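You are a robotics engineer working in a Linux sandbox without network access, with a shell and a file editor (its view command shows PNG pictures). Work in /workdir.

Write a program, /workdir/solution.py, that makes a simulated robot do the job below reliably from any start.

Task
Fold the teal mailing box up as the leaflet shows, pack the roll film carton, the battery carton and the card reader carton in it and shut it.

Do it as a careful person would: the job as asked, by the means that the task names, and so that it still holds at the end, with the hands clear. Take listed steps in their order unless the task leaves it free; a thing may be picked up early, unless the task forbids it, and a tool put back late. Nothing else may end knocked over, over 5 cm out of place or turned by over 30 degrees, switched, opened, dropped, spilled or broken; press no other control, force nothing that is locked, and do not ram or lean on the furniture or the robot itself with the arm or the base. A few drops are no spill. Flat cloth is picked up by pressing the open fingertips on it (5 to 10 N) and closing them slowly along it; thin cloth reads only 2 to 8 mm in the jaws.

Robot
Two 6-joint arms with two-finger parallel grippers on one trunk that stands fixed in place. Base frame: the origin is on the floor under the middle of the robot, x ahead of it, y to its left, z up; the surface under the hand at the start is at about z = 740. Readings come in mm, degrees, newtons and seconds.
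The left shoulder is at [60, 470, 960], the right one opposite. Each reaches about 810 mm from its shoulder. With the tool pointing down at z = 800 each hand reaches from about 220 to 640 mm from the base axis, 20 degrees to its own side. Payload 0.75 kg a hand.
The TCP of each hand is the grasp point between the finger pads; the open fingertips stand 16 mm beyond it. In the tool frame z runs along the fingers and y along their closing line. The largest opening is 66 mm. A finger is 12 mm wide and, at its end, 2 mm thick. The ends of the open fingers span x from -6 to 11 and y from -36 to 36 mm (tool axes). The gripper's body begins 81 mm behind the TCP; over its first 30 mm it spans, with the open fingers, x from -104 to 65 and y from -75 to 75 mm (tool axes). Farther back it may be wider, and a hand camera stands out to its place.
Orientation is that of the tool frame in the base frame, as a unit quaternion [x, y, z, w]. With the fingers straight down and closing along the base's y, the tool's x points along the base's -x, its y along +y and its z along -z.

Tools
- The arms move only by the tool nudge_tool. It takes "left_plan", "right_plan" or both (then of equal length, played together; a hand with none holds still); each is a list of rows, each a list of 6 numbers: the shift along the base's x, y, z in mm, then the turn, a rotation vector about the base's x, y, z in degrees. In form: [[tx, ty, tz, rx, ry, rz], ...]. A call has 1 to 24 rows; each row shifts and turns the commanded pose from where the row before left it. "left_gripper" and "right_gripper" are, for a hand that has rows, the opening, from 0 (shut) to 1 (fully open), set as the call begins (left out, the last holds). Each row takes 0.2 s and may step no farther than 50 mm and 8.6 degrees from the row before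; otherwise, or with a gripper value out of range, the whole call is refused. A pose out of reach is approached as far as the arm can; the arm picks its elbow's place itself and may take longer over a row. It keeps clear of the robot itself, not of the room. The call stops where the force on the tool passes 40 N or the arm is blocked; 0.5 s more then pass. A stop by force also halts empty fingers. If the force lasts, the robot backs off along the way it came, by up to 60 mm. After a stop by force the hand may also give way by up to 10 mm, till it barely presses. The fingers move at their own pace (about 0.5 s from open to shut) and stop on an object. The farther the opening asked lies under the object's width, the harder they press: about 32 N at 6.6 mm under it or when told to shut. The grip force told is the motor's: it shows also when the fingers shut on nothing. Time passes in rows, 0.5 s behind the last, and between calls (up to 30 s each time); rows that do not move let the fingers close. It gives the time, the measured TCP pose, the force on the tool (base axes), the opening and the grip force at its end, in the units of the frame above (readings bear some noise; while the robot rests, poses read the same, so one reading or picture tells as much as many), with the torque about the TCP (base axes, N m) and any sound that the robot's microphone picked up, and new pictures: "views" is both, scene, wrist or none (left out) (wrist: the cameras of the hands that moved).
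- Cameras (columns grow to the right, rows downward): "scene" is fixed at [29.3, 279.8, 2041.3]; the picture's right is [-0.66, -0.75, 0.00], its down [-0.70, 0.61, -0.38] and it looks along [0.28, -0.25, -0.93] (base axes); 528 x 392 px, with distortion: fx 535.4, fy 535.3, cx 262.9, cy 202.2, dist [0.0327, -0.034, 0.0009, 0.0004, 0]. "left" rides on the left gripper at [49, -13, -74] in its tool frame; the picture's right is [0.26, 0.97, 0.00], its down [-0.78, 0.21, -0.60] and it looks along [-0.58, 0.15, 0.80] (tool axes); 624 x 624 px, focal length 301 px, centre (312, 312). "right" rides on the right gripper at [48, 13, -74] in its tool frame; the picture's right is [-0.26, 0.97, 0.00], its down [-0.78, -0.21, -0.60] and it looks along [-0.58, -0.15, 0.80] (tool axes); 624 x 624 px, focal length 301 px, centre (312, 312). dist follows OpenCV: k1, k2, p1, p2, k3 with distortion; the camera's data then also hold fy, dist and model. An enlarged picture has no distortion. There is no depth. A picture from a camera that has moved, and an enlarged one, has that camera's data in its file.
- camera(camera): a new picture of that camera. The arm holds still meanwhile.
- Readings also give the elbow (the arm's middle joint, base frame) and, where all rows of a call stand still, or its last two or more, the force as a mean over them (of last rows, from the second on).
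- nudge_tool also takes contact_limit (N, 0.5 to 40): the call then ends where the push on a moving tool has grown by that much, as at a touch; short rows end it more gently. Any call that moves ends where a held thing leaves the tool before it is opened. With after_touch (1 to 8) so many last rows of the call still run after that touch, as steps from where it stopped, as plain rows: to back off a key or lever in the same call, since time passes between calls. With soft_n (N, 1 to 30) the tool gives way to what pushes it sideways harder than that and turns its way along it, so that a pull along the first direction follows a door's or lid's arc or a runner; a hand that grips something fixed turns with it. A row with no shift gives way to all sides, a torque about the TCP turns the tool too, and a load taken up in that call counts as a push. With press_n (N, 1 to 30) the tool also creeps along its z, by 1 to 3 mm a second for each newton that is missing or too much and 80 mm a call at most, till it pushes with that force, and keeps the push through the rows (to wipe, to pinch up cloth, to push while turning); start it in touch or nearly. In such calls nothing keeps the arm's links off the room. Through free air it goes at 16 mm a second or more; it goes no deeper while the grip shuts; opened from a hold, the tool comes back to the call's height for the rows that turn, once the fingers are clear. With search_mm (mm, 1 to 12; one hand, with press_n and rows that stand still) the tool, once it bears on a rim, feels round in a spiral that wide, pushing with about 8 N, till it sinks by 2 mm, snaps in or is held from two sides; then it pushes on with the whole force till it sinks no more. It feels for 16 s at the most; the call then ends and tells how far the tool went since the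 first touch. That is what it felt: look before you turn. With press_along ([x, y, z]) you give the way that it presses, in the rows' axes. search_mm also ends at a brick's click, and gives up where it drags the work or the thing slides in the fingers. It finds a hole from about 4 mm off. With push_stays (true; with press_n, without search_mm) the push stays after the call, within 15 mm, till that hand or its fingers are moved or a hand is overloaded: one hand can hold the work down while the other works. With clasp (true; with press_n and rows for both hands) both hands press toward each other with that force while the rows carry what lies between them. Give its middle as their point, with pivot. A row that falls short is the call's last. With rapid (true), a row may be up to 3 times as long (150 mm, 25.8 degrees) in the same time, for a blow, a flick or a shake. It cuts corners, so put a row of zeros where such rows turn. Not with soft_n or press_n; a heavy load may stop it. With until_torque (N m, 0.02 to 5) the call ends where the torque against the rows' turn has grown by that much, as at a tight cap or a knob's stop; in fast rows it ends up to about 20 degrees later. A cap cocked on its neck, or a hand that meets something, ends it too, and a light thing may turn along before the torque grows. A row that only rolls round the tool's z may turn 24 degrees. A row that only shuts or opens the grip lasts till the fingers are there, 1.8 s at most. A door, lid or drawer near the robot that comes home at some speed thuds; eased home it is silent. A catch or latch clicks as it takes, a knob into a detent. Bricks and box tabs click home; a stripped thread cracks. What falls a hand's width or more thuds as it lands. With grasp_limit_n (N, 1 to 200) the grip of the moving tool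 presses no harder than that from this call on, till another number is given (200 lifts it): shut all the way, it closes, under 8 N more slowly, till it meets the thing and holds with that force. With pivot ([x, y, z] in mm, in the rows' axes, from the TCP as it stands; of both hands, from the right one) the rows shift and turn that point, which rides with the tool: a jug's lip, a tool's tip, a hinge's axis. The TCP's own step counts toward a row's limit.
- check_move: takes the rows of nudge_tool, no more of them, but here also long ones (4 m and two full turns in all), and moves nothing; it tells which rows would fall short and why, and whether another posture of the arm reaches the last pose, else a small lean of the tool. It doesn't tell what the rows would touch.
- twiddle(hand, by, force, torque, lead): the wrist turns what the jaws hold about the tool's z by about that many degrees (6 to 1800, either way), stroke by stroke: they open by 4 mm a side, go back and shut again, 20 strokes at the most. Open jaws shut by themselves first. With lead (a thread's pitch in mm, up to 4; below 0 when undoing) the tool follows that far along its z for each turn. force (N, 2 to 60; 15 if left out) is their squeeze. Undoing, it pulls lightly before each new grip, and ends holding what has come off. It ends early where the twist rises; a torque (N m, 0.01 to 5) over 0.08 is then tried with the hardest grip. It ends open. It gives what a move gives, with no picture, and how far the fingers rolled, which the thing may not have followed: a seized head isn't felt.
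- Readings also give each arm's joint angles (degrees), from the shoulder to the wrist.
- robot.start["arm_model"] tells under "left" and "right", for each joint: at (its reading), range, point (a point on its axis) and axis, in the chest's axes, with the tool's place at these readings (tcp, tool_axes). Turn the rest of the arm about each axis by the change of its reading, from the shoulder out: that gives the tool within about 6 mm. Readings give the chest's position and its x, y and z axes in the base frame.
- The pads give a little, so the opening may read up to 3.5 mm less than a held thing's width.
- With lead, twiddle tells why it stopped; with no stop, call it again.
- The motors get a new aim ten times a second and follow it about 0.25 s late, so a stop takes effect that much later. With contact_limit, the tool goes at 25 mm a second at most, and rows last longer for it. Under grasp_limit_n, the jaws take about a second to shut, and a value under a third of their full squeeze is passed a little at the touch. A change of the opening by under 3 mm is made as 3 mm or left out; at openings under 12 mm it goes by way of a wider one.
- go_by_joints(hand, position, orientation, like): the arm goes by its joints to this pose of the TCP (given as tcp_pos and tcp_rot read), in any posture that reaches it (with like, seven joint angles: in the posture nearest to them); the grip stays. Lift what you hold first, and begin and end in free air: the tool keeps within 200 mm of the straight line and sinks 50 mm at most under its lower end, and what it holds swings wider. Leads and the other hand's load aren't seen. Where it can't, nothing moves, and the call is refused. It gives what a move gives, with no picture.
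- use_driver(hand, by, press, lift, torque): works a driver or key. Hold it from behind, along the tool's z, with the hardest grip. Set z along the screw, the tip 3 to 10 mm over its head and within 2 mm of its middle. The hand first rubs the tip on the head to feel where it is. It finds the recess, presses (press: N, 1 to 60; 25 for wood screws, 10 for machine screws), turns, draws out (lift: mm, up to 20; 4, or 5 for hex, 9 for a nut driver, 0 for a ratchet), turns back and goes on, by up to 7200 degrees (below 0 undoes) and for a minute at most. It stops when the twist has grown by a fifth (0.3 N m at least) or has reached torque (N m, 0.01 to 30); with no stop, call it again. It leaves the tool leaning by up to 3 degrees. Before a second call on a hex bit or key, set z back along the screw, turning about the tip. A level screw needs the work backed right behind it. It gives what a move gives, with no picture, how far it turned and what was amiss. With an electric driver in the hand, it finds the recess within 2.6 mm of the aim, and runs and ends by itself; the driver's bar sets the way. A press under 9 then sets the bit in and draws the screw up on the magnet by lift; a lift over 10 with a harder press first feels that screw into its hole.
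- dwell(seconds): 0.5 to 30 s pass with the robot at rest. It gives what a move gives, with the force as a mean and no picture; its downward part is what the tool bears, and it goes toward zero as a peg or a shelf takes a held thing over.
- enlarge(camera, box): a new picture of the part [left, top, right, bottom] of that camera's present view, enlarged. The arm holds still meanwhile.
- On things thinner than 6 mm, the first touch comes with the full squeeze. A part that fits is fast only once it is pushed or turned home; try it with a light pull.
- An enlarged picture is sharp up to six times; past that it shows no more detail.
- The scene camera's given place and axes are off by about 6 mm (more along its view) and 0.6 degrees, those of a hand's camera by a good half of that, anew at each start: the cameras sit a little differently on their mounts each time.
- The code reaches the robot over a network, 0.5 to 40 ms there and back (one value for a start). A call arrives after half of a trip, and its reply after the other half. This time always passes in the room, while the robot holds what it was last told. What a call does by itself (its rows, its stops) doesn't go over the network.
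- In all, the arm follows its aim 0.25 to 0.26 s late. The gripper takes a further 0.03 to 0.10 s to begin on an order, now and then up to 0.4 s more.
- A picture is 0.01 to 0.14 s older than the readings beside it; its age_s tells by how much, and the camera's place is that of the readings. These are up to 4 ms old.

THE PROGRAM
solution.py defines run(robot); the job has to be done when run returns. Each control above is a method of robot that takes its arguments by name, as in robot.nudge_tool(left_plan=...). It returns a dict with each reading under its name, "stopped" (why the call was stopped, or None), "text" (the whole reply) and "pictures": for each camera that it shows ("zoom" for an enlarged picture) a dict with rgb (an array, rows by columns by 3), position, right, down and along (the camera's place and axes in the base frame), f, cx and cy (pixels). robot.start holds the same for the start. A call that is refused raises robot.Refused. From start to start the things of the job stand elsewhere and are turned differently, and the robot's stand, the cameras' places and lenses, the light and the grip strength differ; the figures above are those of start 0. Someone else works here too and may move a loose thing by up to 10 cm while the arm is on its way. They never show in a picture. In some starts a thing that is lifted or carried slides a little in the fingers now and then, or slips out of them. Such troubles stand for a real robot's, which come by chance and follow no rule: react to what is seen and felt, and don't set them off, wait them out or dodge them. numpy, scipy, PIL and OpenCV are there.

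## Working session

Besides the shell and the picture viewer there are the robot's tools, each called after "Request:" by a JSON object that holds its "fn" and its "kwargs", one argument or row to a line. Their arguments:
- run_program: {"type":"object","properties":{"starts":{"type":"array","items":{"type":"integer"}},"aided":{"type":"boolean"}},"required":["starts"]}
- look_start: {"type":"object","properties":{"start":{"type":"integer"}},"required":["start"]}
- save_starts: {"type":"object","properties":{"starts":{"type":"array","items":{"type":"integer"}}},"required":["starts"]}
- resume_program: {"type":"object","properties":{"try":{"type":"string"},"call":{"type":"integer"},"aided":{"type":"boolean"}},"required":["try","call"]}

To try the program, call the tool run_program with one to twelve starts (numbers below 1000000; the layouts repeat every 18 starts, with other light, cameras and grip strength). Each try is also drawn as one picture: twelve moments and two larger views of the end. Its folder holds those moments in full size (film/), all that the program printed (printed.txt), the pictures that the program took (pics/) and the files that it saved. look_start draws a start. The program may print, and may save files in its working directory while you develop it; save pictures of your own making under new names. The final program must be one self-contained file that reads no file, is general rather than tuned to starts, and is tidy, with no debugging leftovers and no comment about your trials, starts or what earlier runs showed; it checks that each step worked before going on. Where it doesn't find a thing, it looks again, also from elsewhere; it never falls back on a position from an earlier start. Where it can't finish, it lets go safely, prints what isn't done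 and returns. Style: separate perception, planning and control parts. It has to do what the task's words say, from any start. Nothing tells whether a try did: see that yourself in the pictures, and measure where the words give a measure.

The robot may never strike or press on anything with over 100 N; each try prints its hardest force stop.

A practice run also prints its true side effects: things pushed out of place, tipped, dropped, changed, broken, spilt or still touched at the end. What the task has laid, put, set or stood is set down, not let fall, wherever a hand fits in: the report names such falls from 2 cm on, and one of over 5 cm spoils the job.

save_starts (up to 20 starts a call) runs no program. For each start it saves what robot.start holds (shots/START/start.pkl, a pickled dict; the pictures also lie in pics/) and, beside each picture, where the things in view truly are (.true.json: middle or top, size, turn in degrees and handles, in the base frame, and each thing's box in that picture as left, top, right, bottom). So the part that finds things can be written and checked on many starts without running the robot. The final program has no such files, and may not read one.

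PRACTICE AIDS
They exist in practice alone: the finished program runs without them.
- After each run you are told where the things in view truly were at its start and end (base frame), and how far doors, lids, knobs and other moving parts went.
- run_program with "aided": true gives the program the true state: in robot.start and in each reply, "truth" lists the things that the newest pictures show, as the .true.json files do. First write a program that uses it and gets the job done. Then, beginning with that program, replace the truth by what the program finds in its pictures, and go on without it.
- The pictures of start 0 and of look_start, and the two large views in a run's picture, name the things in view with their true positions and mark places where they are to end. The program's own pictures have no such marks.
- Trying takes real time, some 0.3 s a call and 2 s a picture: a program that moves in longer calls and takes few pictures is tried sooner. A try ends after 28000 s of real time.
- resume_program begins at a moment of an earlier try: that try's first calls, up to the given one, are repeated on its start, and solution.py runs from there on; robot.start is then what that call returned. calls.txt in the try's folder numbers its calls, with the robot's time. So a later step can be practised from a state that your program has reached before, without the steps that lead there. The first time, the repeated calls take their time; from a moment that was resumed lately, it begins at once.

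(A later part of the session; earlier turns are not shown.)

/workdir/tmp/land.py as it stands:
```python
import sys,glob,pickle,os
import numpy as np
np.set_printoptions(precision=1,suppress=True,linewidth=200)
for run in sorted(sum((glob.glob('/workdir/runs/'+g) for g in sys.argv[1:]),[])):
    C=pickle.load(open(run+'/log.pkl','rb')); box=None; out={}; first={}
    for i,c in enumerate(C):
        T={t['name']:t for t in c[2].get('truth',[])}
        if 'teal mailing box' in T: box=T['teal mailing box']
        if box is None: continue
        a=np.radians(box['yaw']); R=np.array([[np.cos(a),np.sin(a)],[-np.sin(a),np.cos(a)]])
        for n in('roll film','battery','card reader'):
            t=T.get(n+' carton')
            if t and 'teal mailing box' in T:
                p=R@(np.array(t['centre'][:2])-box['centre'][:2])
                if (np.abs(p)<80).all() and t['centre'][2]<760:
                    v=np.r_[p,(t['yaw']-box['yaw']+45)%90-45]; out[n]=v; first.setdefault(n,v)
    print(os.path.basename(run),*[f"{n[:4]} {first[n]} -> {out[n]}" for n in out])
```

Request:
{"fn": "run_program", "kwargs": {
  "starts": [36,38,40,42,43,44,46,41],
  "aided": true
}}

```text
start 36: the program ran to its end; ended at 1354 s after 610 calls; force stops 1, the hardest at 40 N; side effects: none; picture: runs/075_start36/film.png
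truly, at the start (base frame, mm): teal mailing box middle [409.0, 68.0, 741.0], turned -37.0 degrees; roll film carton middle [421.0, -374.0, 762.0], turned 12.0 degrees; teal mailing box inside top [410.0, 70.0, 743.0], turned -37.0 degrees; battery carton middle [411.0, -289.0, 759.0], turned 3.0 degrees; card reader carton middle [394.0, -206.0, 758.0], turned 11.0 degrees; mail order work board middle [408.0, -290.0, 744.0], turned 8.0 degrees; teal mailing box left front ear middle [260.0, 57.0, 741.0], turned to -0.0 degrees (shut 90.0, open 0.0); teal mailing box front wall middle [351.0, -11.0, 741.0], turned to -0.0 degrees (shut 90.0, open 0.0); teal mailing box wall top middle [333.0, -35.0, 741.0], turned to -0.0 degrees (shut 90.0, open 0.0); teal mailing box inner wall middle [315.0, -58.0, 741.0], turned to -0.0 degrees (shut 90.0, open 0.0); white plug middle [550.0, -380.0, 745.0], turned -90.0 degrees; teal mailing box left side middle [318.0, 136.0, 741.0], turned to -0.0 degrees (shut 90.0, open 0.0); green plug middle [547.0, -414.0, 746.0], turned -90.0 degrees; yellow plug middle [539.0, -451.0, 747.0], turned -90.0 degrees; teal mailing box right front ear middle [442.0, -77.0, 741.0], turned to -0.0 degrees (shut 90.0, open 0.0); teal mailing box right side middle [500.0, 1.0, 741.0], turned to -0.0 degrees (shut 90.0, open 0.0)
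truly, at the end (base frame, mm): teal mailing box middle [333.0, 35.0, 741.0], turned -2.0 degrees; teal mailing box inside top [333.0, 37.0, 743.0], turned -2.0 degrees; blue plug middle [550.0, 560.0, 746.0], turned -90.0 degrees; mail order work board middle [409.0, -289.0, 744.0], turned 8.0 degrees; red plug middle [550.0, 600.0, 746.0], turned -90.0 degrees; yellow plug middle [539.0, -451.0, 747.0], turned -90.0 degrees; green plug middle [547.0, -414.0, 746.0], turned -90.0 degrees; white plug middle [550.0, -380.0, 745.0], turned -90.0 degrees
truly, parts that move: teal mailing box left front ear turns from 90 (shut) to 0 (open) degrees: -0 at the start, -11.9 to 143.7 on the way, 89.6 at the end; teal mailing box front wall turns from 90 (shut) to 0 (open) degrees: -0 at the start, -0.5 to 90.9 on the way, 89.5 at the end; teal mailing box wall top turns from 90 (shut) to 0 (open) degrees: -0 at the start, -0 to 89.1 on the way, 89.1 at the end; teal mailing box inner wall turns from 90 (shut) to 0 (open) degrees: -0 at the start, -0.1 to 120.4 on the way, 91.4 at the end; teal mailing box left side turns from 90 (shut) to 0 (open) degrees: -0 at the start, -0 to 141.1 on the way, 89.4 at the end; teal mailing box right front ear turns from 90 (shut) to 0 (open) degrees: -0 at the start, -9.5 to 143.3 on the way, 89.6 at the end; teal mailing box right side turns from 90 (shut) to 0 (open) degrees: -0 at the start, -0 to 140 on the way, 89.5 at the end; teal mailing box left lid wing turns from 90 (shut) to 0 (open) degrees: 0 at the start, 0 to 172 on the way, 91 at the end
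While lifting the left side wall: the edge has slipped out of the fingers
While raising the front wall: a move was cut short: stopped in row 1 (left hand): the force on the tool passed its limit at 40 N (the readings are from after the stop); the commanded pose is now the measured one
While lifting the right wing: the edge has slipped out of the fingers
While packing the roll film carton: a move was cut short: stopped in row 2 (right hand): the held thing left the tool; the commanded pose is now the measured one
The box is folded, packed and shut.

start 38: the program ran to its end; ended at 1388 s after 650 calls; force stops 0; side effects: none; picture: runs/075_start38/film.png
truly, at the start (base frame, mm): teal mailing box middle [366.0, 97.0, 741.0], turned -34.0 degrees; roll film carton middle [409.0, -200.0, 762.0], turned -96.0 degrees; teal mailing box inside top [367.0, 98.0, 743.0], turned -34.0 degrees; battery carton middle [492.0, -218.0, 759.0], turned -105.0 degrees; card reader carton middle [577.0, -229.0, 758.0], turned -97.0 degrees; white plug middle [500.0, -330.0, 745.0], turned -90.0 degrees; green plug middle [497.0, -364.0, 746.0], turned -90.0 degrees; yellow plug middle [489.0, -401.0, 747.0], turned -90.0 degrees; mail order work board middle [493.0, -216.0, 744.0], turned -100.0 degrees; teal mailing box front wall middle [311.0, 15.0, 741.0], turned to -0.0 degrees (shut 90.0, open 0.0); teal mailing box wall top middle [294.0, -10.0, 741.0], turned to -0.0 degrees (shut 90.0, open 0.0); teal mailing box left side middle [272.0, 160.0, 741.0], turned to -0.0 degrees (shut 90.0, open 0.0); teal mailing box right side middle [460.0, 33.0, 741.0], turned to -0.0 degrees (shut 90.0, open 0.0); teal mailing box left front ear middle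 [218.0, 79.0, 741.0], turned to -0.0 degrees (shut 90.0, open 0.0); teal mailing box inner wall middle [278.0, -34.0, 741.0], turned to -0.0 degrees (shut 90.0, open 0.0); teal mailing box back wall middle [421.0, 178.0, 741.0], turned to -0.0 degrees (shut 90.0, open 0.0)
truly, at the end (base frame, mm): teal mailing box middle [325.0, 40.0, 741.0], turned -1.0 degrees; teal mailing box inside top [325.0, 41.0, 743.0], turned -1.0 degrees; yellow plug middle [489.0, -401.0, 747.0], turned -90.0 degrees; green plug middle [497.0, -364.0, 746.0], turned -90.0 degrees; blue plug middle [500.0, 610.0, 746.0], turned -90.0 degrees; white plug middle [500.0, -330.0, 745.0], turned -90.0 degrees; mail order work board middle [493.0, -215.0, 744.0], turned -100.0 degrees; teal mailing box back wall middle [326.0, 112.0, 768.0], turned to 87.6 degrees (shut 90.0, open 0.0); teal mailing box left back ear middle [269.0, 109.0, 768.0], turned to 89.4 degrees (shut 90.0, open 0.0); teal mailing box right back ear middle [383.0, 107.0, 768.0], turned to 89.5 degrees (shut 90.0, open 0.0)
truly, parts that move: teal mailing box front wall turns from 90 (shut) to 0 (open) degrees: -0 at the start, -0.2 to 92 on the way, 89.5 at the end; teal mailing box wall top turns from 90 (shut) to 0 (open) degrees: -0 at the start, -0 to 89.3 on the way, 88.7 at the end; teal mailing box left side turns from 90 (shut) to 0 (open) degrees: -0 at the start, -0 to 141.3 on the way, 89.4 at the end; teal mailing box right side turns from 90 (shut) to 0 (open) degrees: -0 at the start, -0 to 139.2 on the way, 89.4 at the end; teal mailing box left front ear turns from 90 (shut) to 0 (open) degrees: -0 at the start, -12.1 to 137.5 on the way, 89.6 at the end; teal mailing box inner wall turns from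 90 (shut) to 0 (open) degrees: -0 at the start, -0 to 123.3 on the way, 91.3 at the end; teal mailing box back wall turns from 90 (shut) to 0 (open) degrees: -0 at the start, -1.3 to 90.5 on the way, 87.6 at the end; teal mailing box left lid wing turns from 90 (shut) to 0 (open) degrees: 0 at the start, 0 to 172 on the way, 91 at the end
While lifting the right side wall: the edge has slipped out of the fingers
While lifting the left side wall: the edge has slipped out of the fingers
While locking the inner wall: an ear is in the inner wall's way
While lifting the lid flap: the edge has slipped out of the fingers
The box is folded, packed and shut.

start 40: the program ran to its end; ended at 1283 s after 596 calls; force stops 1, the hardest at 40 N; side effects: none; picture: runs/075_start40/film.png
truly, at the start (base frame, mm): teal mailing box middle [487.0, 131.0, 741.0], turned 26.0 degrees; roll film carton middle [401.0, -154.0, 762.0], turned -78.0 degrees; teal mailing box inside top [487.0, 133.0, 743.0], turned 26.0 degrees; battery carton middle [485.0, -145.0, 759.0], turned -87.0 degrees; card reader carton middle [569.0, -129.0, 758.0], turned -79.0 degrees; teal mailing box left back ear middle [343.0, 168.0, 741.0], turned to 0.0 degrees (shut 90.0, open 0.0); teal mailing box left side middle [386.0, 81.0, 741.0], turned to -0.0 degrees (shut 90.0, open 0.0); teal mailing box back wall middle [444.0, 219.0, 741.0], turned to -0.0 degrees (shut 90.0, open 0.0); teal mailing box left lid wing middle [310.0, 260.0, 741.0], turned to 0.0 degrees (shut 90.0, open 0.0); teal mailing box lid middle [403.0, 303.0, 741.0], turned to 0.0 degrees (shut 90.0, open 0.0); teal mailing box left front ear middle [429.0, -6.0, 741.0], turned to -0.0 degrees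 (shut 90.0, open 0.0); mail order work board middle [485.0, -142.0, 744.0], turned -82.0 degrees; teal mailing box front wall middle [531.0, 43.0, 741.0], turned to -0.0 degrees (shut 90.0, open 0.0); teal mailing box right back ear middle [545.0, 269.0, 741.0], turned to 0.0 degrees (shut 90.0, open 0.0); teal mailing box right side middle [589.0, 181.0, 741.0], turned to -0.0 degrees (shut 90.0, open 0.0); teal mailing box wall top middle [544.0, 16.0, 741.0], turned to -0.0 degrees (shut 90.0, open 0.0)
truly, at the end (base frame, mm): teal mailing box middle [327.0, 29.0, 741.0], turned -1.0 degrees; yellow plug middle [539.0, -351.0, 747.0], turned -90.0 degrees; blue plug middle [550.0, 660.0, 746.0], turned -90.0 degrees; green plug middle [547.0, -314.0, 746.0], turned -90.0 degrees; white plug middle [550.0, -280.0, 745.0], turned -90.0 degrees; red plug middle [550.0, 700.0, 746.0], turned -90.0 degrees; teal mailing box back wall middle [328.0, 102.0, 768.0], turned to 87.6 degrees (shut 90.0, open 0.0); teal mailing box left back ear middle [270.0, 98.0, 768.0], turned to 89.5 degrees (shut 90.0, open 0.0)
truly, parts that move: teal mailing box left back ear turns from 90 (shut) to 0 (open) degrees: 0 at the start, -15.1 to 170.7 on the way, 89.5 at the end; teal mailing box left side turns from 90 (shut) to 0 (open) degrees: -0 at the start, -0 to 142.8 on the way, 89.3 at the end; teal mailing box back wall turns from 90 (shut) to 0 (open) degrees: -0 at the start, -1.3 to 90.5 on the way, 87.6 at the end; teal mailing box left lid wing turns from 90 (shut) to 0 (open) degrees: 0 at the start, 0 to 172 on the way, 91 at the end; teal mailing box lid turns from 90 (shut) to 0 (open) degrees: 0 at the start, -0.1 to 92.5 on the way, 92.3 at the end; teal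 mailing box left front ear turns from 90 (shut) to 0 (open) degrees: -0 at the start, -15.1 to 143 on the way, 89.6 at the end; teal mailing box front wall turns from 90 (shut) to 0 (open) degrees: -0 at the start, -0.2 to 91.9 on the way, 89.5 at the end; teal mailing box right back ear turns from 90 (shut) to 0 (open) degrees: 0 at the start, -7.4 to 164.9 on the way, 89.4 at the end
While lifting the right wing: the edge has slipped out of the fingers
While lifting the lid flap: the edge has slipped out of the fingers
While lifting the lid flap: the edge has slipped out of the fingers
While lifting the lid flap: the edge has slipped out of the fingers
While squaring the right back ear: a move was cut short: stopped in row 14 (right hand): the force on the tool passed its limit at 40 N (the readings are from after the stop); the commanded pose is now the measured one
The box is folded, packed and shut.

start 42: the program ran to its end; ended at 1314 s after 616 calls; force stops 0; side effects: none; picture: runs/075_start42/film.png
truly, at the start (base frame, mm): teal mailing box middle [329.0, 103.0, 741.0], turned -32.0 degrees; roll film carton middle [537.0, -225.0, 762.0], turned 85.0 degrees; teal mailing box inside top [330.0, 105.0, 743.0], turned -32.0 degrees; battery carton middle [453.0, -209.0, 759.0], turned 76.0 degrees; card reader carton middle [368.0, -201.0, 758.0], turned 84.0 degrees; white plug middle [450.0, -330.0, 745.0], turned -90.0 degrees; green plug middle [447.0, -364.0, 746.0], turned -90.0 degrees; yellow plug middle [439.0, -401.0, 747.0], turned -90.0 degrees; mail order work board middle [453.0, -212.0, 744.0], turned 81.0 degrees; teal mailing box right side middle [425.0, 43.0, 741.0], turned to -0.0 degrees (shut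 90.0, open 0.0); teal mailing box front wall middle [277.0, 20.0, 741.0], turned to -0.0 degrees (shut 90.0, open 0.0); teal mailing box right front ear middle [373.0, -39.0, 741.0], turned to -0.0 degrees (shut 90.0, open 0.0); teal mailing box wall top middle [261.0, -5.0, 741.0], turned to -0.0 degrees (shut 90.0, open 0.0); teal mailing box back wall middle [382.0, 187.0, 741.0], turned to -0.0 degrees (shut 90.0, open 0.0); white lead middle [620.0, -330.0, 743.0]; teal mailing box right back ear middle [477.0, 126.0, 741.0], turned to 0.0 degrees (shut 90.0, open 0.0)
truly, at the end (base frame, mm): teal mailing box middle [337.0, 35.0, 741.0], turned 0.0 degrees; teal mailing box inside top [337.0, 37.0, 743.0], turned 0.0 degrees; yellow plug middle [439.0, -401.0, 747.0], turned -90.0 degrees; green plug middle [447.0, -364.0, 746.0], turned -90.0 degrees; blue plug middle [449.0, 610.0, 746.0], turned -90.0 degrees; white plug middle [450.0, -330.0, 745.0], turned -90.0 degrees; mail order work board middle [453.0, -212.0, 744.0], turned 81.0 degrees; yellow lead middle [620.0, -400.0, 743.0]; green lead middle [620.0, -365.0, 743.0]; blue lead middle [620.0, 610.0, 743.0]; white lead middle [620.0, -330.0, 743.0]; red lead middle [620.0, 650.0, 743.0]; teal mailing box back wall middle [337.0, 107.0, 768.0], turned to 88.6 degrees (shut 90.0, open 0.0); teal mailing box left back ear middle [279.0, 104.0, 768.0], turned to 89.5 degrees (shut 90.0, open 0.0)
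truly, parts that move: teal mailing box right side turns from 90 (shut) to 0 (open) degrees: -0 at the start, -0 to 139.6 on the way, 89.4 at the end; teal mailing box front wall turns from 90 (shut) to 0 (open) degrees: -0 at the start, -0.3 to 90.9 on the way, 89.5 at the end; teal mailing box right front ear turns from 90 (shut) to 0 (open) degrees: -0 at the start, -8.7 to 146 on the way, 89.6 at the end; teal mailing box wall top turns from 90 (shut) to 0 (open) degrees: -0 at the start, -0.5 to 90.8 on the way, 90.8 at the end; teal mailing box back wall turns from 90 (shut) to 0 (open) degrees: -0 at the start, -1.2 to 90.5 on the way, 88.6 at the end; teal mailing box right back ear turns from 90 (shut) to 0 (open) degrees: 0 at the start, -8.7 to 172 on the way, 91.5 at the end; teal mailing box left lid wing turns from 90 (shut) to 0 (open) degrees: 0 at the start, 0 to 172 on the way, 91.1 at the end; teal mailing box lid flap turns from 90 (shut) to 0 (open) degrees: 0 at the start, 0 to 106.6 on the way, 86.3 at the end
While lifting the right side wall: the edge has slipped out of the fingers
While lifting the left side wall: the edge has slipped out of the fingers
While lifting the left wing: the edge has slipped out of the fingers
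While packing the roll film carton: a move was cut short: stopped in row 1 (right hand): the held thing left the tool; the commanded pose is now the measured one
The box is folded, packed and shut.

start 43: the program ran to its end; ended at 1172 s after 540 calls; force stops 0; side effects: none; picture: runs/075_start43/film.png
truly, at the start (base frame, mm): teal mailing box middle [304.0, 108.0, 741.0], turned -18.0 degrees; roll film carton middle [335.0, -228.0, 762.0], turned -100.0 degrees; teal mailing box inside top [304.0, 110.0, 743.0], turned -18.0 degrees; battery carton middle [417.0, -251.0, 759.0], turned -109.0 degrees; card reader carton middle [500.0, -267.0, 758.0], turned -101.0 degrees; mail order work board middle [417.0, -248.0, 744.0], turned -104.0 degrees; white plug middle [450.0, -380.0, 745.0], turned -90.0 degrees; green plug middle [447.0, -414.0, 746.0], turned -90.0 degrees; yellow plug middle [439.0, -451.0, 747.0], turned -90.0 degrees; white lead middle [620.0, -380.0, 743.0]; green lead middle [620.0, -415.0, 743.0]; teal mailing box front wall middle [274.0, 15.0, 741.0], turned to -0.0 degrees (shut 90.0, open 0.0); teal mailing box wall top middle [264.0, -14.0, 741.0], turned to -0.0 degrees (shut 90.0, open 0.0); teal mailing box left side middle [196.0, 143.0, 741.0], turned to -0.0 degrees (shut 90.0, open 0.0); teal mailing box left front ear middle [166.0, 50.0, 741.0], turned to -0.0 degrees (shut 90.0, open 0.0); yellow lead middle [620.0, -450.0, 743.0]
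truly, at the end (base frame, mm): teal mailing box middle [338.0, 27.0, 741.0], turned -5.0 degrees; teal mailing box inside top [338.0, 28.0, 743.0], turned -5.0 degrees; yellow plug middle [439.0, -451.0, 747.0], turned -90.0 degrees; green plug middle [447.0, -414.0, 746.0], turned -90.0 degrees; blue plug middle [450.0, 560.0, 746.0], turned -90.0 degrees; white plug middle [450.0, -380.0, 745.0], turned -90.0 degrees; red plug middle [450.0, 600.0, 746.0], turned -90.0 degrees; mail order work board middle [418.0, -248.0, 744.0], turned -104.0 degrees; yellow lead middle [620.0, -450.0, 743.0]; green lead middle [620.0, -415.0, 743.0]; white lead middle [620.0, -380.0, 743.0]; blue lead middle [620.0, 560.0, 743.0]; red lead middle [620.0, 600.0, 743.0]; teal mailing box left back ear middle [287.0, 100.0, 768.0], turned to 89.5 degrees (shut 90.0, open 0.0)
truly, parts that move: teal mailing box front wall turns from 90 (shut) to 0 (open) degrees: -0 at the start, -0.2 to 90.8 on the way, 89.5 at the end; teal mailing box wall top turns from 90 (shut) to 0 (open) degrees: -0 at the start, -0 to 90.1 on the way, 90 at the end; teal mailing box left side turns from 90 (shut) to 0 (open) degrees: -0 at the start, -0 to 140.4 on the way, 89.3 at the end; teal mailing box left front ear turns from 90 (shut) to 0 (open) degrees: -0 at the start, -10.6 to 140.8 on the way, 89.6 at the end; teal mailing box lid flap turns from 90 (shut) to 0 (open) degrees: 0 at the start, 0 to 104.4 on the way, 86.4 at the end; teal mailing box left lid wing turns from 90 (shut) to 0 (open) degrees: 0 at the start, 0 to 172 on the way, 91.2 at the end; teal mailing box lid turns from 90 (shut) to 0 (open) degrees: 0 at the start, -0.4 to 92.1 on the way, 92.1 at the end; teal mailing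 box left back ear turns from 90 (shut) to 0 (open) degrees: 0 at the start, -10.6 to 172 on the way, 89.5 at the end
The box is folded, packed and shut.

start 44: the program ran to its end; ended at 1202 s after 551 calls; force stops 2, the hardest at 40 N; side effects: none; picture: runs/075_start44/film.png
truly, at the start (base frame, mm): teal mailing box middle [382.0, 172.0, 741.0], turned -18.0 degrees; roll film carton middle [508.0, -153.0, 762.0], turned 81.0 degrees; teal mailing box inside top [383.0, 173.0, 743.0], turned -18.0 degrees; battery carton middle [425.0, -132.0, 759.0], turned 72.0 degrees; card reader carton middle [341.0, -118.0, 758.0], turned 80.0 degrees; teal mailing box left side middle [275.0, 207.0, 741.0], turned to -0.0 degrees (shut 90.0, open 0.0); teal mailing box front wall middle [352.0, 78.0, 741.0], turned to -0.0 degrees (shut 90.0, open 0.0); teal mailing box left front ear middle [245.0, 114.0, 741.0], turned to -0.0 degrees (shut 90.0, open 0.0); teal mailing box wall top middle [342.0, 50.0, 741.0], turned to -0.0 degrees (shut 90.0, open 0.0); teal mailing box inner wall middle [333.0, 22.0, 741.0], turned to -0.0 degrees (shut 90.0, open 0.0); mail order work board middle [425.0, -135.0, 744.0], turned 77.0 degrees; teal mailing box back wall middle [413.0, 265.0, 741.0], turned to -0.0 degrees (shut 90.0, open 0.0); teal mailing box left back ear middle [306.0, 300.0, 741.0], turned to 0.0 degrees (shut 90.0, open 0.0); teal mailing box right side middle [490.0, 136.0, 741.0], turned to -0.0 degrees (shut 90.0, open 0.0); teal mailing box right front ear middle [459.0, 44.0, 741.0], turned to -0.0 degrees (shut 90.0, open 0.0); teal mailing box right back ear middle [520.0, 229.0, 741.0], turned to 0.0 degrees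 (shut 90.0, open 0.0)
truly, at the end (base frame, mm): teal mailing box middle [340.0, 34.0, 741.0], turned -6.0 degrees; blue plug middle [500.0, 660.0, 746.0], turned -90.0 degrees; red plug middle [500.0, 700.0, 746.0], turned -90.0 degrees; yellow plug middle [489.0, -351.0, 747.0], turned -90.0 degrees; green plug middle [497.0, -314.0, 746.0], turned -90.0 degrees; white plug middle [500.0, -280.0, 745.0], turned -90.0 degrees; blue lead middle [670.0, 660.0, 743.0]; mail order work board middle [425.0, -134.0, 744.0], turned 77.0 degrees
truly, parts that move: teal mailing box left side turns from 90 (shut) to 0 (open) degrees: -0 at the start, -0 to 142.6 on the way, 89.4 at the end; teal mailing box front wall turns from 90 (shut) to 0 (open) degrees: -0 at the start, -0.2 to 90.9 on the way, 89.5 at the end; teal mailing box left front ear turns from 90 (shut) to 0 (open) degrees: -0 at the start, -14.8 to 140.6 on the way, 89.6 at the end; teal mailing box wall top turns from 90 (shut) to 0 (open) degrees: -0 at the start, -0 to 90.2 on the way, 90.2 at the end; teal mailing box inner wall turns from 90 (shut) to 0 (open) degrees: -0 at the start, -0.1 to 122 on the way, 90.3 at the end; teal mailing box back wall turns from 90 (shut) to 0 (open) degrees: -0 at the start, -1.5 to 90.6 on the way, 87.9 at the end; teal mailing box left back ear turns from 90 (shut) to 0 (open) degrees: 0 at the start, -14.7 to 172 on the way, 91.5 at the end; teal mailing box right side turns from 90 (shut) to 0 (open) degrees: -0 at the start, -0 to 140.1 on the way, 89.4 at the end
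While lifting the right side wall: the edge has slipped out of the fingers
While lifting the left wing: a move was cut short: stopped in row 7 (left hand): the force on the tool passed its limit at 40 N (the readings are from after the stop); the commanded pose is now the measured one
While squaring the right back ear: a move was cut short: stopped in row 14 (right hand): the force on the tool passed its limit at 40 N (the readings are from after the stop); the commanded pose is now the measured one
The box is folded, packed and shut.

start 46: the program ran to its end; ended at 1220 s after 559 calls; force stops 0; side effects: none; picture: runs/075_start46/film.png
truly, at the start (base frame, mm): teal mailing box middle [398.0, 139.0, 741.0], turned 28.0 degrees; roll film carton middle [391.0, -219.0, 762.0], turned -65.0 degrees; teal mailing box inside top [397.0, 140.0, 743.0], turned 28.0 degrees; battery carton middle [471.0, -191.0, 759.0], turned -74.0 degrees; card reader carton middle [549.0, -156.0, 758.0], turned -66.0 degrees; teal mailing box left side middle [298.0, 85.0, 741.0], turned to -0.0 degrees (shut 90.0, open 0.0); teal mailing box left front ear middle [344.0, -1.0, 741.0], turned to -0.0 degrees (shut 90.0, open 0.0); mail order work board middle [470.0, -188.0, 744.0], turned -69.0 degrees; teal mailing box front wall middle [444.0, 52.0, 741.0], turned to -0.0 degrees (shut 90.0, open 0.0); teal mailing box wall top middle [458.0, 26.0, 741.0], turned to -0.0 degrees (shut 90.0, open 0.0); teal mailing box left back ear middle [252.0, 171.0, 741.0], turned to 0.0 degrees (shut 90.0, open 0.0); teal mailing box inner wall middle [472.0, 0.0, 741.0], turned to -0.0 degrees (shut 90.0, open 0.0); teal mailing box back wall middle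 [351.0, 225.0, 741.0], turned to -0.0 degrees (shut 90.0, open 0.0); teal mailing box right side middle [497.0, 192.0, 741.0], turned to -0.0 degrees (shut 90.0, open 0.0); teal mailing box right front ear middle [543.0, 107.0, 741.0], turned to -0.0 degrees (shut 90.0, open 0.0); white plug middle [550.0, -330.0, 745.0], turned -90.0 degrees
truly, at the end (base frame, mm): teal mailing box middle [328.0, 35.0, 741.0], turned -1.0 degrees; teal mailing box inside top [328.0, 37.0, 743.0], turned -1.0 degrees; yellow plug middle [539.0, -401.0, 747.0], turned -90.0 degrees; green plug middle [547.0, -364.0, 746.0], turned -90.0 degrees; blue plug middle [550.0, 610.0, 746.0], turned -90.0 degrees; white plug middle [550.0, -330.0, 745.0], turned -90.0 degrees; red plug middle [550.0, 650.0, 746.0], turned -90.0 degrees; mail order work board middle [470.0, -188.0, 744.0], turned -69.0 degrees; teal mailing box back wall middle [329.0, 108.0, 768.0], turned to 87.6 degrees (shut 90.0, open 0.0); teal mailing box left back ear middle [272.0, 104.0, 768.0], turned to 89.4 degrees (shut 90.0, open 0.0); teal mailing box right back ear middle [387.0, 103.0, 768.0], turned to 89.4 degrees (shut 90.0, open 0.0)
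truly, parts that move: teal mailing box left side turns from 90 (shut) to 0 (open) degrees: -0 at the start, -0 to 142.6 on the way, 89.3 at the end; teal mailing box left front ear turns from 90 (shut) to 0 (open) degrees: -0 at the start, -14.9 to 144.1 on the way, 89.6 at the end; teal mailing box front wall turns from 90 (shut) to 0 (open) degrees: -0 at the start, -0.3 to 90.8 on the way, 89.5 at the end; teal mailing box wall top turns from 90 (shut) to 0 (open) degrees: -0 at the start, -0 to 89.9 on the way, 89.8 at the end; teal mailing box left back ear turns from 90 (shut) to 0 (open) degrees: 0 at the start, -14.9 to 172 on the way, 89.4 at the end; teal mailing box inner wall turns from 90 (shut) to 0 (open) degrees: -0 at the start, -0 to 120.7 on the way, 90.7 at the end; teal mailing box back wall turns from 90 (shut) to 0 (open) degrees: -0 at the start, -1.7 to 90.5 on the way, 87.6 at the end; teal mailing box right side turns from 90 (shut) to 0 (open) degrees: -0 at the start, -0 to 138.8 on the way, 89.3 at the end
While lifting the right side wall: the edge has slipped out of the fingers
While lifting the left side wall: the edge has slipped out of the fingers
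While lifting the right wing: the edge has slipped out of the fingers
The box is folded, packed and shut.

start 41: the program ran to its end; ended at 1237 s after 567 calls; force stops 0; side effects: none; picture: runs/075_start41/film.png
truly, at the start (base frame, mm): teal mailing box middle [352.0, 77.0, 741.0], turned -2.0 degrees; roll film carton middle [535.0, -252.0, 762.0], turned 82.0 degrees; teal mailing box inside top [352.0, 79.0, 743.0], turned -2.0 degrees; battery carton middle [453.0, -231.0, 759.0], turned 73.0 degrees; card reader carton middle [369.0, -217.0, 758.0], turned 81.0 degrees; teal mailing box back wall middle [356.0, 175.0, 741.0], turned to -0.0 degrees (shut 90.0, open 0.0); teal mailing box left side middle [239.0, 82.0, 741.0], turned to -0.0 degrees (shut 90.0, open 0.0); teal mailing box front wall middle [348.0, -21.0, 741.0], turned to -0.0 degrees (shut 90.0, open 0.0); teal mailing box left back ear middle [243.0, 180.0, 741.0], turned to 0.0 degrees (shut 90.0, open 0.0); teal mailing box right side middle [465.0, 72.0, 741.0], turned to -0.0 degrees (shut 90.0, open 0.0); teal mailing box right back ear middle [469.0, 170.0, 741.0], turned to 0.0 degrees (shut 90.0, open 0.0); teal mailing box wall top middle [346.0, -51.0, 741.0], turned to -0.0 degrees (shut 90.0, open 0.0); teal mailing box left front ear middle [235.0, -15.0, 741.0], turned to -0.0 degrees (shut 90.0, open 0.0); mail order work board middle [452.0, -234.0, 744.0], turned 78.0 degrees; teal mailing box lid middle [360.0, 268.0, 741.0], turned to 0.0 degrees (shut 90.0, open 0.0); teal mailing box right front ear middle [461.0, -25.0, 741.0], turned to -0.0 degrees (shut 90.0, open 0.0)
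truly, at the end (base frame, mm): teal mailing box middle [325.0, 23.0, 741.0], turned -2.0 degrees; teal mailing box inside top [325.0, 25.0, 743.0], turned -2.0 degrees; blue plug middle [450.0, 560.0, 746.0], turned -90.0 degrees; red plug middle [450.0, 600.0, 746.0], turned -90.0 degrees; yellow plug middle [439.0, -451.0, 747.0], turned -90.0 degrees; green plug middle [447.0, -414.0, 746.0], turned -90.0 degrees; white plug middle [450.0, -380.0, 745.0], turned -90.0 degrees; mail order work board middle [453.0, -233.0, 744.0], turned 78.0 degrees; blue lead middle [620.0, 560.0, 743.0]; red lead middle [620.0, 600.0, 743.0]; yellow lead middle [620.0, -450.0, 743.0]; green lead middle [620.0, -415.0, 743.0]; white lead middle [620.0, -380.0, 743.0]
truly, parts that move: teal mailing box back wall turns from 90 (shut) to 0 (open) degrees: -0 at the start, -1.5 to 90.5 on the way, 88.6 at the end; teal mailing box left side turns from 90 (shut) to 0 (open) degrees: -0 at the start, -0 to 143.2 on the way, 89.3 at the end; teal mailing box front wall turns from 90 (shut) to 0 (open) degrees: -0 at the start, -0.2 to 90.9 on the way, 89.5 at the end; teal mailing box left back ear turns from 90 (shut) to 0 (open) degrees: 0 at the start, -16.2 to 172 on the way, 90.7 at the end; teal mailing box right side turns from 90 (shut) to 0 (open) degrees: -0 at the start, -0 to 139.4 on the way, 89.3 at the end; teal mailing box right back ear turns from 90 (shut) to 0 (open) degrees: 0 at the start, -8.1 to 172 on the way, 91.2 at the end; teal mailing box wall top turns from 90 (shut) to 0 (open) degrees: -0 at the start, -0 to 89.9 on the way, 89.4 at the end; teal mailing box left front ear turns from 90 (shut) to 0 (open) degrees: -0 at the start, -16.3 to 143.5 on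 the way, 89.6 at the end
While lifting the left side wall: the edge has slipped out of the fingers
While lifting the right wing: the edge has slipped out of the fingers
While packing the battery carton: a move was cut short: stopped in row 6 (right hand): the held thing left the tool; the commanded pose is now the measured one
The box is folded, packed and shut.
```

```bash
cd /workdir; cp -r dev old/dev_ctx16a; python3 tmp/land.py '075_*'; grep -h "hand fit\|in hand" runs/075_start3[68]/log.txt | head -30
```

```text
075_start36 roll [-1.7 38.   0. ] -> [-1.4 40.   0. ] batt [-32.8 -13.6   0. ] -> [-32.6 -13.1   0. ] card [ 29.3 -15.5   0. ] -> [ 28.6 -16.    0. ]
075_start38 roll [ 0.3 39.   0. ] -> [ 0.3 41.   0. ] batt [-28.7 -15.5   1. ] -> [-28.7 -15.5   0. ] card [ 33.3 -16.4   1. ] -> [ 33.3 -18.4   1. ]
075_start40 roll [ 2. 39. -3.] -> [ 1.3 41.  -2. ] batt [-29. -15.   0.] -> [-29.7 -15.5   0. ] card [ 31. -16.  -1.] -> [ 31.3 -15.5   0. ]
075_start41 roll [-1.6 41.   0. ] -> [-2.5 43.9  0. ] batt [-31.8 -12.6   0. ] -> [-31.6 -12.1   0. ] card [ 30.3 -16.5   0. ] -> [ 30.6 -15.9   0. ]
075_start42 roll [ 0.7 39.   0. ] -> [ 0. 40.  0.] batt [-30.3 -14.5   0. ] -> [-31. -14.   0.] card [ 29.6 -20.5   0. ] -> [ 29. -20.   0.]
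075_start43 roll [-1.3 38.   1. ] -> [-1.5 40.   0. ] batt [-28.8 -15.6   0. ] -> [-28.6 -17.6   0. ] card [ 30.5 -16.4   1. ] -> [ 30.5 -16.4   1. ]
075_start44 roll [ 0.5 40.2  0. ] -> [-0.2 40.2  1. ] batt [-29.9 -13.7  -1. ] -> [-30.6 -15.3   0. ] card [ 30.5 -16.4   0. ] -> [ 31.9 -16.8   1. ]
075_start46 roll [ 2. 39. -1.] -> [ 2.3 42.   0. ] batt [-30. -13.  -1.] -> [-28.8 -13.5  -1. ] card [ 32. -17.  -1.] -> [ 33.3 -16.4   0. ]
  hand fit [-5.6  1. ] -0.3 c0.39
  hand fit [-0.7  0.9] -0.4 c0.94
  hand fit [3.4 1. ] -0.2 c0.43
  in hand [0.7 0.  0. ] 1
  hand fit [-7.1  0.3] 0.4 c0.39
  hand fit [0.1 0.2] 0.0 c1.02
  hand fit [9.1 0.5] 1.8 c0.57
  in hand [-0.1  0.   0. ] 0
  hand fit [-5.1 -2.6] -8.6 c0.30
  hand fit [0.6 0. ] -0.1 c0.93
  hand fit [ 4.1 -0.1] 0.0 c0.40
  in hand [-0.6  0.   0. ] 0
  hand fit [-3.2  1.6] 1.4 c0.50
  hand fit [-1.1  1.7] -0.6 c0.93
  hand fit [6.  1.7] -0.1 c0.39
  in hand [1.1 0.  0. ] 4
  hand fit [-7.3 -0.6] 2.6 c0.65
  hand fit [ 1.4 -0.5] 0.8 c1.01
  hand fit [3.2 1.7] -7.4 c0.52
  in hand [-1.4  0.   0. ] 1
  hand fit [-3.2 -2.5] -7.4 c0.36
  hand fit [-1.1  0.1] 0.1 c0.99
  hand fit [9.6 1.9] -9.4 c0.30
  in hand [1.1 0.  0. ] 1
```

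```bash
cd /workdir && cat lg.sh; ./lg.sh 075_start40 "lifting the lid flap" 9 | cut -c1-120
```

```text
#!/bin/bash
# lg.sh RUN 'start pattern' nlines
awk -v pat="$2" '$0 ~ pat {p=1} p' runs/$1/log.txt | grep -v -e "stops so far" -e " drag " | sed -e 's/(the readings.*//' -e 's/ real=[0-9]*//' | cut -c1-${4:-200} | head -${3:-40}
== #364 t=819 lifting the lid flap 1
  worth 16.0
  #367 shove L[1 275 3] e[0 4 0] F[-9 17 15] o53.9 T 326 42 -1 inner=96 earBL=74 wingL=91 sideL=89 earBR=73 wingR=91 sid
  #368 press L[0 271 2] e[-0 -0 0] F[-8 11 26] o51.9 T 326 42 -1 inner=96 earBL=74 wingL=91 sideL=89 earBR=73 wingR=91 s
  #369 pinch L[0 270 2] e[0 1 0] F[-8 13 26] o51.6 T 326 42 -1 inner=96 earBL=74 wingL=91 sideL=89 earBR=73 wingR=91 sid
  #370 lift L[1 257 20] e[1 -3 -0] F[-4 12 26] o41.2 T 324 32 -2 inner=96 earBL=73 wingL=91 sideL=89 flap=49 earBR=73 wi
  #371 ease L[2 260 21] e[1 -2 3] F[0 -1 6] o34.2 T 324 31 -2 inner=96 earBL=73 wingL=91 sideL=89 flap=45 earBR=73 wingR
  #372 back L[1 275 23] e[1 -1 -1] F[6 -6 -6] o56.3 T 325 28 -2 inner=96 earBL=73 wingL=91 sideL=89 flap=19 earBR=73 win
  #375 fit 0.77 as 0.00 box [329.6  29.4] -1.1 front=91 top=86 inner=94 flap=19 sideL=92 wingL=92 earFL=90 earBL=73 side
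```

```bash
cd /workdir && ./lg.sh 075_start40 "lifting the lid flap" 75 400 | sed -e 's/ inner=9[0-9]//; s/ earB[LR]=7[0-9]//g; s/ wing[LR]=9[0-9]//g; s/ side[LR]=[89][0-9]//g; s/ earF[LR]=[0-9]*//g; s/ front=[0-9]*//; s/ top=[0-9]*//' | cut -c1-130
```

```text
== #364 t=819 lifting the lid flap 1
  worth 16.0
  #367 shove L[1 275 3] e[0 4 0] F[-9 17 15] o53.9 T 326 42 -1
  #368 press L[0 271 2] e[-0 -0 0] F[-8 11 26] o51.9 T 326 42 -1
  #369 pinch L[0 270 2] e[0 1 0] F[-8 13 26] o51.6 T 326 42 -1
  #370 lift L[1 257 20] e[1 -3 -0] F[-4 12 26] o41.2 T 324 32 -2 flap=49
  #371 ease L[2 260 21] e[1 -2 3] F[0 -1 6] o34.2 T 324 31 -2 flap=45
  #372 back L[1 275 23] e[1 -1 -1] F[6 -6 -6] o56.3 T 325 28 -2 flap=19
  #375 fit 0.77 as 0.00 box [329.6  29.4] -1.1 flap=19 | T 325 28 -2 flap=19
== #375 t=838 sliding the box 0 (array([330.,  43.]), 0)
  worth 9.0
  worth 16.0
  #378 grip R[-1 -67 41] e[-1 1 2] F[2 2 4] o35.7 T 325 28 -2
  #379 grip R[-2 -67 39] e[-2 1 0] F[-2 -4 5] o8.7 T 325 30 -2
  #380 slide R[1 -54 39] e[-0 -0 0] F[-7 -14 1] o8.7 T 326 42 0
  #381 ease R[0 -55 75] e[-1 -0 -1] F[0 -1 -5] o35.7 T 326 42 0
  #383 fit 0.74 as 0.00 box [331.1  43.5] 0.1 flap=19 | T 326 42 0 flap=19
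== #383 t=855 folding the lid flap 1
  worth 11.7
  #386 press R[-2 5 5] e[-2 0 0] F[6 6 23] o0.0 T 326 42 0
  #387 press_harder R[-2 5 5] e[-2 0 0] F[5 6 27] o0.0 T 326 42 0
  #389 fold L[-0 217 38] e[-0 -0 -4] F[-7 9 2] o64.7 T 326 42 0 flap=111
  #390 ease L[1 259 23] e[0 -2 -1] F[2 -2 6] o64.1 T 326 42 0 flap=54
  #393 fit 0.77 as 0.00 box [331.3  43.5] -0.1 flap=-9 | T 326 43 0 flap=54
== #393 t=877 folding the lid flap 2
  worth 11.9
  #396 press R[-3 6 5] e[-3 1 1] F[1 3 20] o0.0 T 326 43 0
  #397 press_harder R[-3 5 5] e[-3 1 1] F[-3 -4 28] o0.0 T 326 43 0
  #399 fold L[0 217 38] e[0 1 -4] F[-6 7 2] o64.7 T 326 43 0 flap=110
  #400 ease L[1 259 24] e[0 -2 -0] F[2 -1 5] o64.1 T 326 43 0 flap=57
  #403 fit 0.74 as 0.00 box [331.8  45. ] -0.1 flap=-12 | T 327 44 -1 flap=56
== #403 t=900 lifting the lid flap 2
  worth 16.0
  #406 shove L[1 280 3] e[1 9 0] F[-11 22 22] o56.0 T 327 44 -1 flap=56
  #407 press L[0 272 2] e[-0 1 0] F[-7 9 26] o53.4 T 327 44 -1 flap=56
  #408 pinch L[0 265 2] e[-0 -5 0] F[-5 3 21] o38.9 T 327 44 0 flap=56
  #409 lift L[-3 254 10] e[-3 -5 -10] F[-4 9 9] o2.6 T 326 51 0 lid=2 flap=125
  #410 ease L[0 257 16] e[0 -4 -2] F[6 -8 -4] o2.6 T 326 54 -1 lid=5 flap=119
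  #411 back L[1 274 23] e[1 -2 -1] F[6 -5 -6] o55.7 T 326 46 -1 flap=66
PRINT While lifting the lid flap: the edge has slipped out of the fingers
  #414 fit 0.76 as 0.00 box [330.9  46.5] -0.7 flap=-22 | T 326 46 -1 flap=66
== #414 t=919 sliding the box 0 (array([336.,  33.]), -4)
  worth 10.0
  worth 16.0
  #417 grip R[-0 -66 40] e[-0 2 2] F[3 3 3] o36.0 T 326 46 -1
  #418 grip R[-2 -66 37] e[-2 2 -1] F[-2 -4 6] o8.7 T 327 47 -1
  #419 slide R[1 -80 37] e[-1 1 -2] F[9 15 -4] o8.7 T 333 34 -4
  #420 ease R[2 -80 74] e[0 1 -2] F[-1 -3 -6] o35.7 T 333 34 -4
  #422 fit 0.83 as 0.00 box [336.5  34.1] -3.9 flap=-22 | T 333 34 -4 flap=66
== #422 t=936 lifting the lid flap 3
  worth 16.0
  #425 shove L[2 275 3] e[2 4 0] F[-9 14 13] o53.9 T 333 34 -4 flap=66
  #426 press L[0 270 2] e[-0 -0 0] F[-9 9 24] o51.0 T 333 34 -4 flap=66
  #427 pinch L[0 264 2] e[-0 -5 0] F[-5 2 22] o38.6 T 333 34 -4 flap=66
  #428 lift L[-4 254 8] e[-4 -6 -13] F[-5 7 6] o2.9 T 331 35 -4 flap=127
  #429 ease L[-0 260 14] e[-0 -2 -4] F[6 -8 -5] o2.9 T 331 41 -5 lid=4 flap=122
  #430 back L[1 274 23] e[1 -2 -1] F[7 -5 -6] o56.5 T 330 32 -5 flap=70
PRINT While lifting the lid flap: the edge has slipped out of the fingers
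  #433 fit 0.83 as 0.00 box [333.9  31.9] -5.0 flap=-27 | T 330 32 -5 flap=70
== #433 t=955 sliding the box 0 (array([325.,  51.]), 4)
  worth 9.8
  worth 16.0
  #436 grip R[-1 -66 40] e[-1 2 2] F[2 3 3] o35.7 T 330 32 -5
  #437 grip R[-2 -66 38] e[-2 2 -1] F[-2 -3 5] o8.7 T 331 33 -5 inner=100
  #438 slide R[-0 -49 38] e[-0 0 -1] F[-7 -15 1] o8.7 T 324 51 3 inner=100
  #439 ease R[-1 -49 73] e[-1 0 -2] F[-1 -2 -6] o35.7 T 324 51 3 inner=100
  #441 fit 0.78 as 0.00 box [328.   51.7] 3.7 flap=-27 | T 324 51 3 flap=70
== #441 t=972 lifting the lid flap 4
  worth 15.2
  #444 shove L[-1 274 4] e[1 3 0] F[-7 14 13] o54.5 T 324 51 3 inner=100 flap=70
  #445 press L[-3 271 3] e[-0 0 -0] F[-9 11 25] o53.4 T 324 51 3 inner=100 flap=70
  #446 pinch L[-3 265 3] e[-0 -6 -0] F[-3 2 22] o39.7 T 324 51 3 inner=100 flap=70
  #447 lift L[-5 253 11] e[-3 -6 -11] F[-4 7 6] o2.6 T 316 51 2/3 inner=100 flap=128
  #448 ease L[-2 258 17] e[1 -3 -2] F[6 -8 -5] o2.6 T 311 56 0/3 inner=100 lid=3 flap=123
  #449 back L[-1 274 25] e[2 -2 -0] F[7 -5 -4] o56.0 T 311 50 0 inner=100 flap=72
```

```bash
cd /workdir && cat dev/e_find.py; sed -n '/^class Fit/,$p' dev/d_see.py; cp runs/075_start40/fits/393.jpg tmp/t.jpg
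```

```text
def silhouette(camera, box, angles, origin, scale, size):
    """The card as the camera sees it, drawn on a map of the table."""
    mask = np.zeros((size, size), np.uint8)
    eye = camera[:3, 3]
    for name, m in panel_poses(angles).items():
        outline = PANELS[name][3]
        p = apply(box @ m, np.c_[outline, np.full(len(outline), CARD / 2)])
        p = eye + (p - eye) * (box[2, 3] - eye[2]) / (p[:, 2:] - eye[2])
        cv2.fillPoly(mask, [np.round((p[:, 1::-1] - origin[::-1]) / scale * 16).astype(np.int32)], 1, shift=4)
    return mask


def table_map(picture, camera, image, z, low, high, scale):
    """An image resampled onto the level z; rows run along x and columns along y. Also tells what is in view."""
    x, y = np.meshgrid(np.arange(low[0], high[0], scale), np.arange(low[1], high[1], scale), indexing="ij")
    points = np.stack([x, y, np.full(x.shape, z)], -1)
    pixels = picture.project(camera, points).astype(np.float32)
    values = cv2.remap(image.astype(np.float32), pixels[..., 0], pixels[..., 1], cv2.INTER_LINEAR)
    return values, picture.holds(pixels, 0)


def search_box(picture, camera, shapes, z, yaws, scale=4.0, half=340.0):
    """Of several sets of angles, the one with which the card's silhouette covers the teal in the picture best,
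    and the card's pose on the table for it."""
    low, high = vec(170, -200) - half, vec(620, 400) + half
    evidence = np.where(picture.teal, 1.0, np.where(picture.hidden, 0.0, -1.0))
    evidence, in_view = table_map(picture, camera, evidence, z, low, high, scale)
    evidence *= in_view
    middle, best = vec(380, 100), (-np.inf,)
    for angles, yaw in product(shapes, yaws):
        shape = silhouette(camera, flat_pose(*middle, yaw, z), angles, middle - half, scale, int(2 * half / scale))
        template = 2.0 * shape - cv2.dilate(shape, disc(2))
        _, score, _, (column, row) = cv2.minMaxLoc(
            cv2.matchTemplate(evidence, template.astype(np.float32), cv2.TM_CCORR))
        if score > best[0]:
            best = score, angles, flat_pose(*(low + half + scale * vec(row, column)), yaw, z)
    return best[1:]


def spread_of(camera=(0, 0), box=(0, 0), lift=(0, 0), **angles):
    """Covariance for a Fit from the deviations of the camera (mm, degrees), of the box along the table,
    of the box off the table, and of the creases."""
    sigma = np.r_[[camera[0]] * 3, [camera[1]] * 3, box[0], box[0], lift[0], lift[1], lift[1], box[1],
                  [angles.get(name, 0.0) for name in CREASES]]
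    return np.diag(sigma ** 2)


COVER_GUESSES = [dict(back=back, lid=lid) for back in (0, 14, 28, 42, 56, 70, 86) for lid in (0, 16, 32, 48, 64, 80)]
GUESSES = [
    [dict(front=front, top=top, inner=inner)
     for front, top, inner in ((0, 0, 0), (0, 1, 24), (1, 3, 46), (20, 2, 0), (25, 3, 47), (40, 3, 50), (52, 3, 48),
                               (55, 22, 64), (90, 86, 94))],
    *([{name: angle} for angle in (0, 25, 50, 72, 95)] for name in CREASES if name.startswith("side")),
    *([{name: angle} for angle in (0, 22, 45, 68, 92, 115)]
      for name in CREASES if name.startswith(("ear", "wing", "flap"))),
]


def best_fit(picture, camera, sureness, box, angles, creased, doubtful):
    """Fits the box near a pose and angles. Panels that are doubtful or don't show where they were expected are
    tried at all their likely angles. Only the `creased` ones may be bent; `sureness` is that of the camera."""
    def fitted(box, angles, slack, loose, reaches):
        spread = spread_of(sureness, slack, (0.3, 0.2),
                           **{name: 15.0 if name in loose and name != "top" else 3.0 for name in creased})
        return Fit(picture, camera, box, angles, spread).run(reaches)

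    fit = fitted(fitted(box, angles, (10, 4), (), (32, 16, 8)).state()[1], angles, (3, 1.5), doubtful, (16, 8, 4))
    for guesses in GUESSES:
        names = set(guesses[0])
        _, box, angles = fit.state()
        if names & set(doubtful) - set(covered(angles)) or names & set(creased) and fit.score(*names) < -12:
            least = fit.score() + 6
            for guess in guesses:
                rival = fitted(box, {**angles, **guess}, (2, 1), names, (16, 8, 4))
                drift = max(abs(rival.state()[2][name] - guess[name]) for name in names)
                if drift < 15 and rival.score() > least and rival.score(*names) > 8:
                    fit, least = rival, rival.score()
    return fit


def nominal_mount(hand):
    s = -1 if hand == "left" else 1
    axes = np.array([[-0.2562 * s, 0.9666, 0], [-0.776, -0.206 * s, -0.596], [-0.5763, -0.1526 * s, 0.8028]])
    return pose((48.8, 12.85 * s, -73.05), Rotation.from_matrix(axes.T).as_matrix())


class ArmModel:
    """How an arm and its camera truly stand for given joint readings."""

    # How large the errors may be: the joints' offsets, the camera's shift and turn, and the shoulder's shift.
    PRIOR = np.r_[0.7, 0.5, 0.5, 3, 3, 3, [3] * 3, [0.3] * 3, 3, 3, 1.5]

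    def __init__(self, hand, errors=np.zeros(15)):
        self.errors = errors
        self.offset = errors[:6]
        self.mount = nominal_mount(hand) @ pose(errors[6:9], turn(errors[9:12]))
        self.kin = Kinematics(hand)
        self.kin.shoulder = self.kin.shoulder + errors[12:]

    def camera(self, readings):
        return self.kin.forward(readings + self.offset) @ self.mount


def calibrate(sightings, box):
    """Fits both arms' errors and the blank's pose to sightings (hand, joint readings, camera pose in the
    blank's frame, its covariance). Returns the arms' models and the blank's pose."""
    noise = np.diag(vec(0.3, 0.3, 0.3, 0.07, 0.07, 0.07) ** 2)
    weights = [np.linalg.cholesky(np.linalg.inv(0.1 * s[3] + noise)).T for s in sightings]
    prior = np.r_[ArmModel.PRIOR, ArmModel.PRIOR, 15, 15, 2, 3]

    def unpack(x):
        models = {hand: ArmModel(hand, x[15 * i:15 * i + 15]) for i, hand in enumerate(HANDS)}
        return models, box @ pose(x[30:33], turn(EZ * x[33]))

    def misfits(x):
        models, blank = unpack(x)
        gaps = [inverse(blank @ seen) @ models[hand].camera(readings) for hand, readings, seen, _ in sightings]
        return np.array([w @ np.r_[gap[:3, 3], rotvec(gap)] for w, gap in zip(weights, gaps)])

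    x = least_squares(lambda x: np.r_[misfits(x).ravel(), x / prior], np.zeros(len(prior)), x_scale=prior,
                      loss="soft_l1", f_scale=2.0, ftol=1e-4).x
    return unpack(x)


class Fit:
    """Fits the card's model to a picture. The unknowns are a shift and turn of the camera (in its own axes),
    a shift and turn of the box (in its own axes), and the angles of the creases."""

    def __init__(self, picture, camera, box, angles, spread):
        self.picture, self.start = picture, (camera, box, dict(angles))
        self.prior = np.linalg.inv(spread + 1e-8 * np.eye(len(spread)))
        self.x = np.zeros(12 + len(CREASES))
        self.information = np.zeros_like(self.prior)

    def state(self):
        camera, box, angles = self.start
        x = self.x
        return (camera @ pose(x[:3], turn(x[3:6])), box @ pose(x[6:9], turn(x[9:12])),
                {name: angles.get(name, 0.0) + x[12 + i] for i, name in enumerate(CREASES)})

    def linearise(self, names, local, normal):
        camera, box, angles = self.state()
        poses = {name: box @ m for name, m in panel_poses(angles).items()}
        world = np.zeros_like(local)
        for name in set(names):
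            world[names == name] = apply(poses[name], local[names == name])
        p = apply(inverse(camera), world)
        pull = np.c_[normal, -(normal * p[:, :2]).sum(1) / p[:, 2]] * (self.picture.f / p[:, 2:])
        pull_world = pull @ camera[:3, :3].T
        jacobian = np.zeros((len(p), len(self.x)))
        jacobian[:, :3] = -pull
        jacobian[:, 3:6] = -np.radians(np.cross(p, pull))
        jacobian[:, 6:9] = pull_world @ box[:3, :3]
        jacobian[:, 9:12] = np.radians(np.cross(world - box[:3, 3], pull_world) @ box[:3, :3])
        for name in set(names):
            rows = names == name
            for crease in ancestors(name):
                _, point, axis, _ = PANELS[crease]
                arm = world[rows] - apply(poses[crease], point)
                jacobian[rows, 12 + CREASES.index(crease)] = np.radians(
                    np.cross(arm, pull_world[rows]) @ (poses[crease][:3, :3] @ axis))
        return self.picture.project(camera, world), jacobian

    def run(self, reaches=(16, 8, 4)):
        for reach in reaches:
            names, local, origin, normal, ends, outline = visible_edges(self.picture, *self.state())
            self.names, self.matched, self.shown = names, np.zeros(len(names), bool), np.zeros(len(names), bool)
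            if len(names) < 10:
                return self
            found = edge_candidates(self.picture, origin, normal, ends, outline, reach)
            for scale in reach * vec(0.6, 0.45, 0.3, 0.25):
                pixels, jacobian = self.linearise(names, local, normal)
                misses = np.nan_to_num(found - ((pixels - origin) * normal).sum(1)[:, None], nan=1e3)
                miss = misses[np.arange(len(misses)), np.abs(misses).argmin(1)]
                weight = np.where(ends, 1.0, 0.5) / (1 + (miss / scale) ** 2) ** 2 / (1.0 + scale) ** 2
                self.information = jacobian.T @ (weight[:, None] * jacobian)
                self.x += np.linalg.solve(self.information + self.prior,
                                          jacobian.T @ (weight * miss) - self.prior @ self.x)
            self.pixels, self.miss, self.ends = pixels, miss, ends
            self.shown = self.picture.sample(self.picture.hidden, pixels) == 0
            self.matched = (np.abs(miss) < 1.5) & self.shown
        return self

    def spread(self):
        return np.linalg.inv(self.information + self.prior)

    def share(self, *panels):
        """The share of the edges in plain view that were found where the model has them."""
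        rows = self.shown & (np.isin(self.names, panels) if panels else True)
        return (self.matched & rows).sum() / max(rows.sum(), 8)

    def score(self, *panels):
        """How many more points of the edges in plain view were found than missed."""
        rows = self.shown & (np.isin(self.names, panels) if panels else True)
        return 2 * (self.matched & rows).sum() - rows.sum()
```

View /workdir/runs/075_start40/fits/393.jpg

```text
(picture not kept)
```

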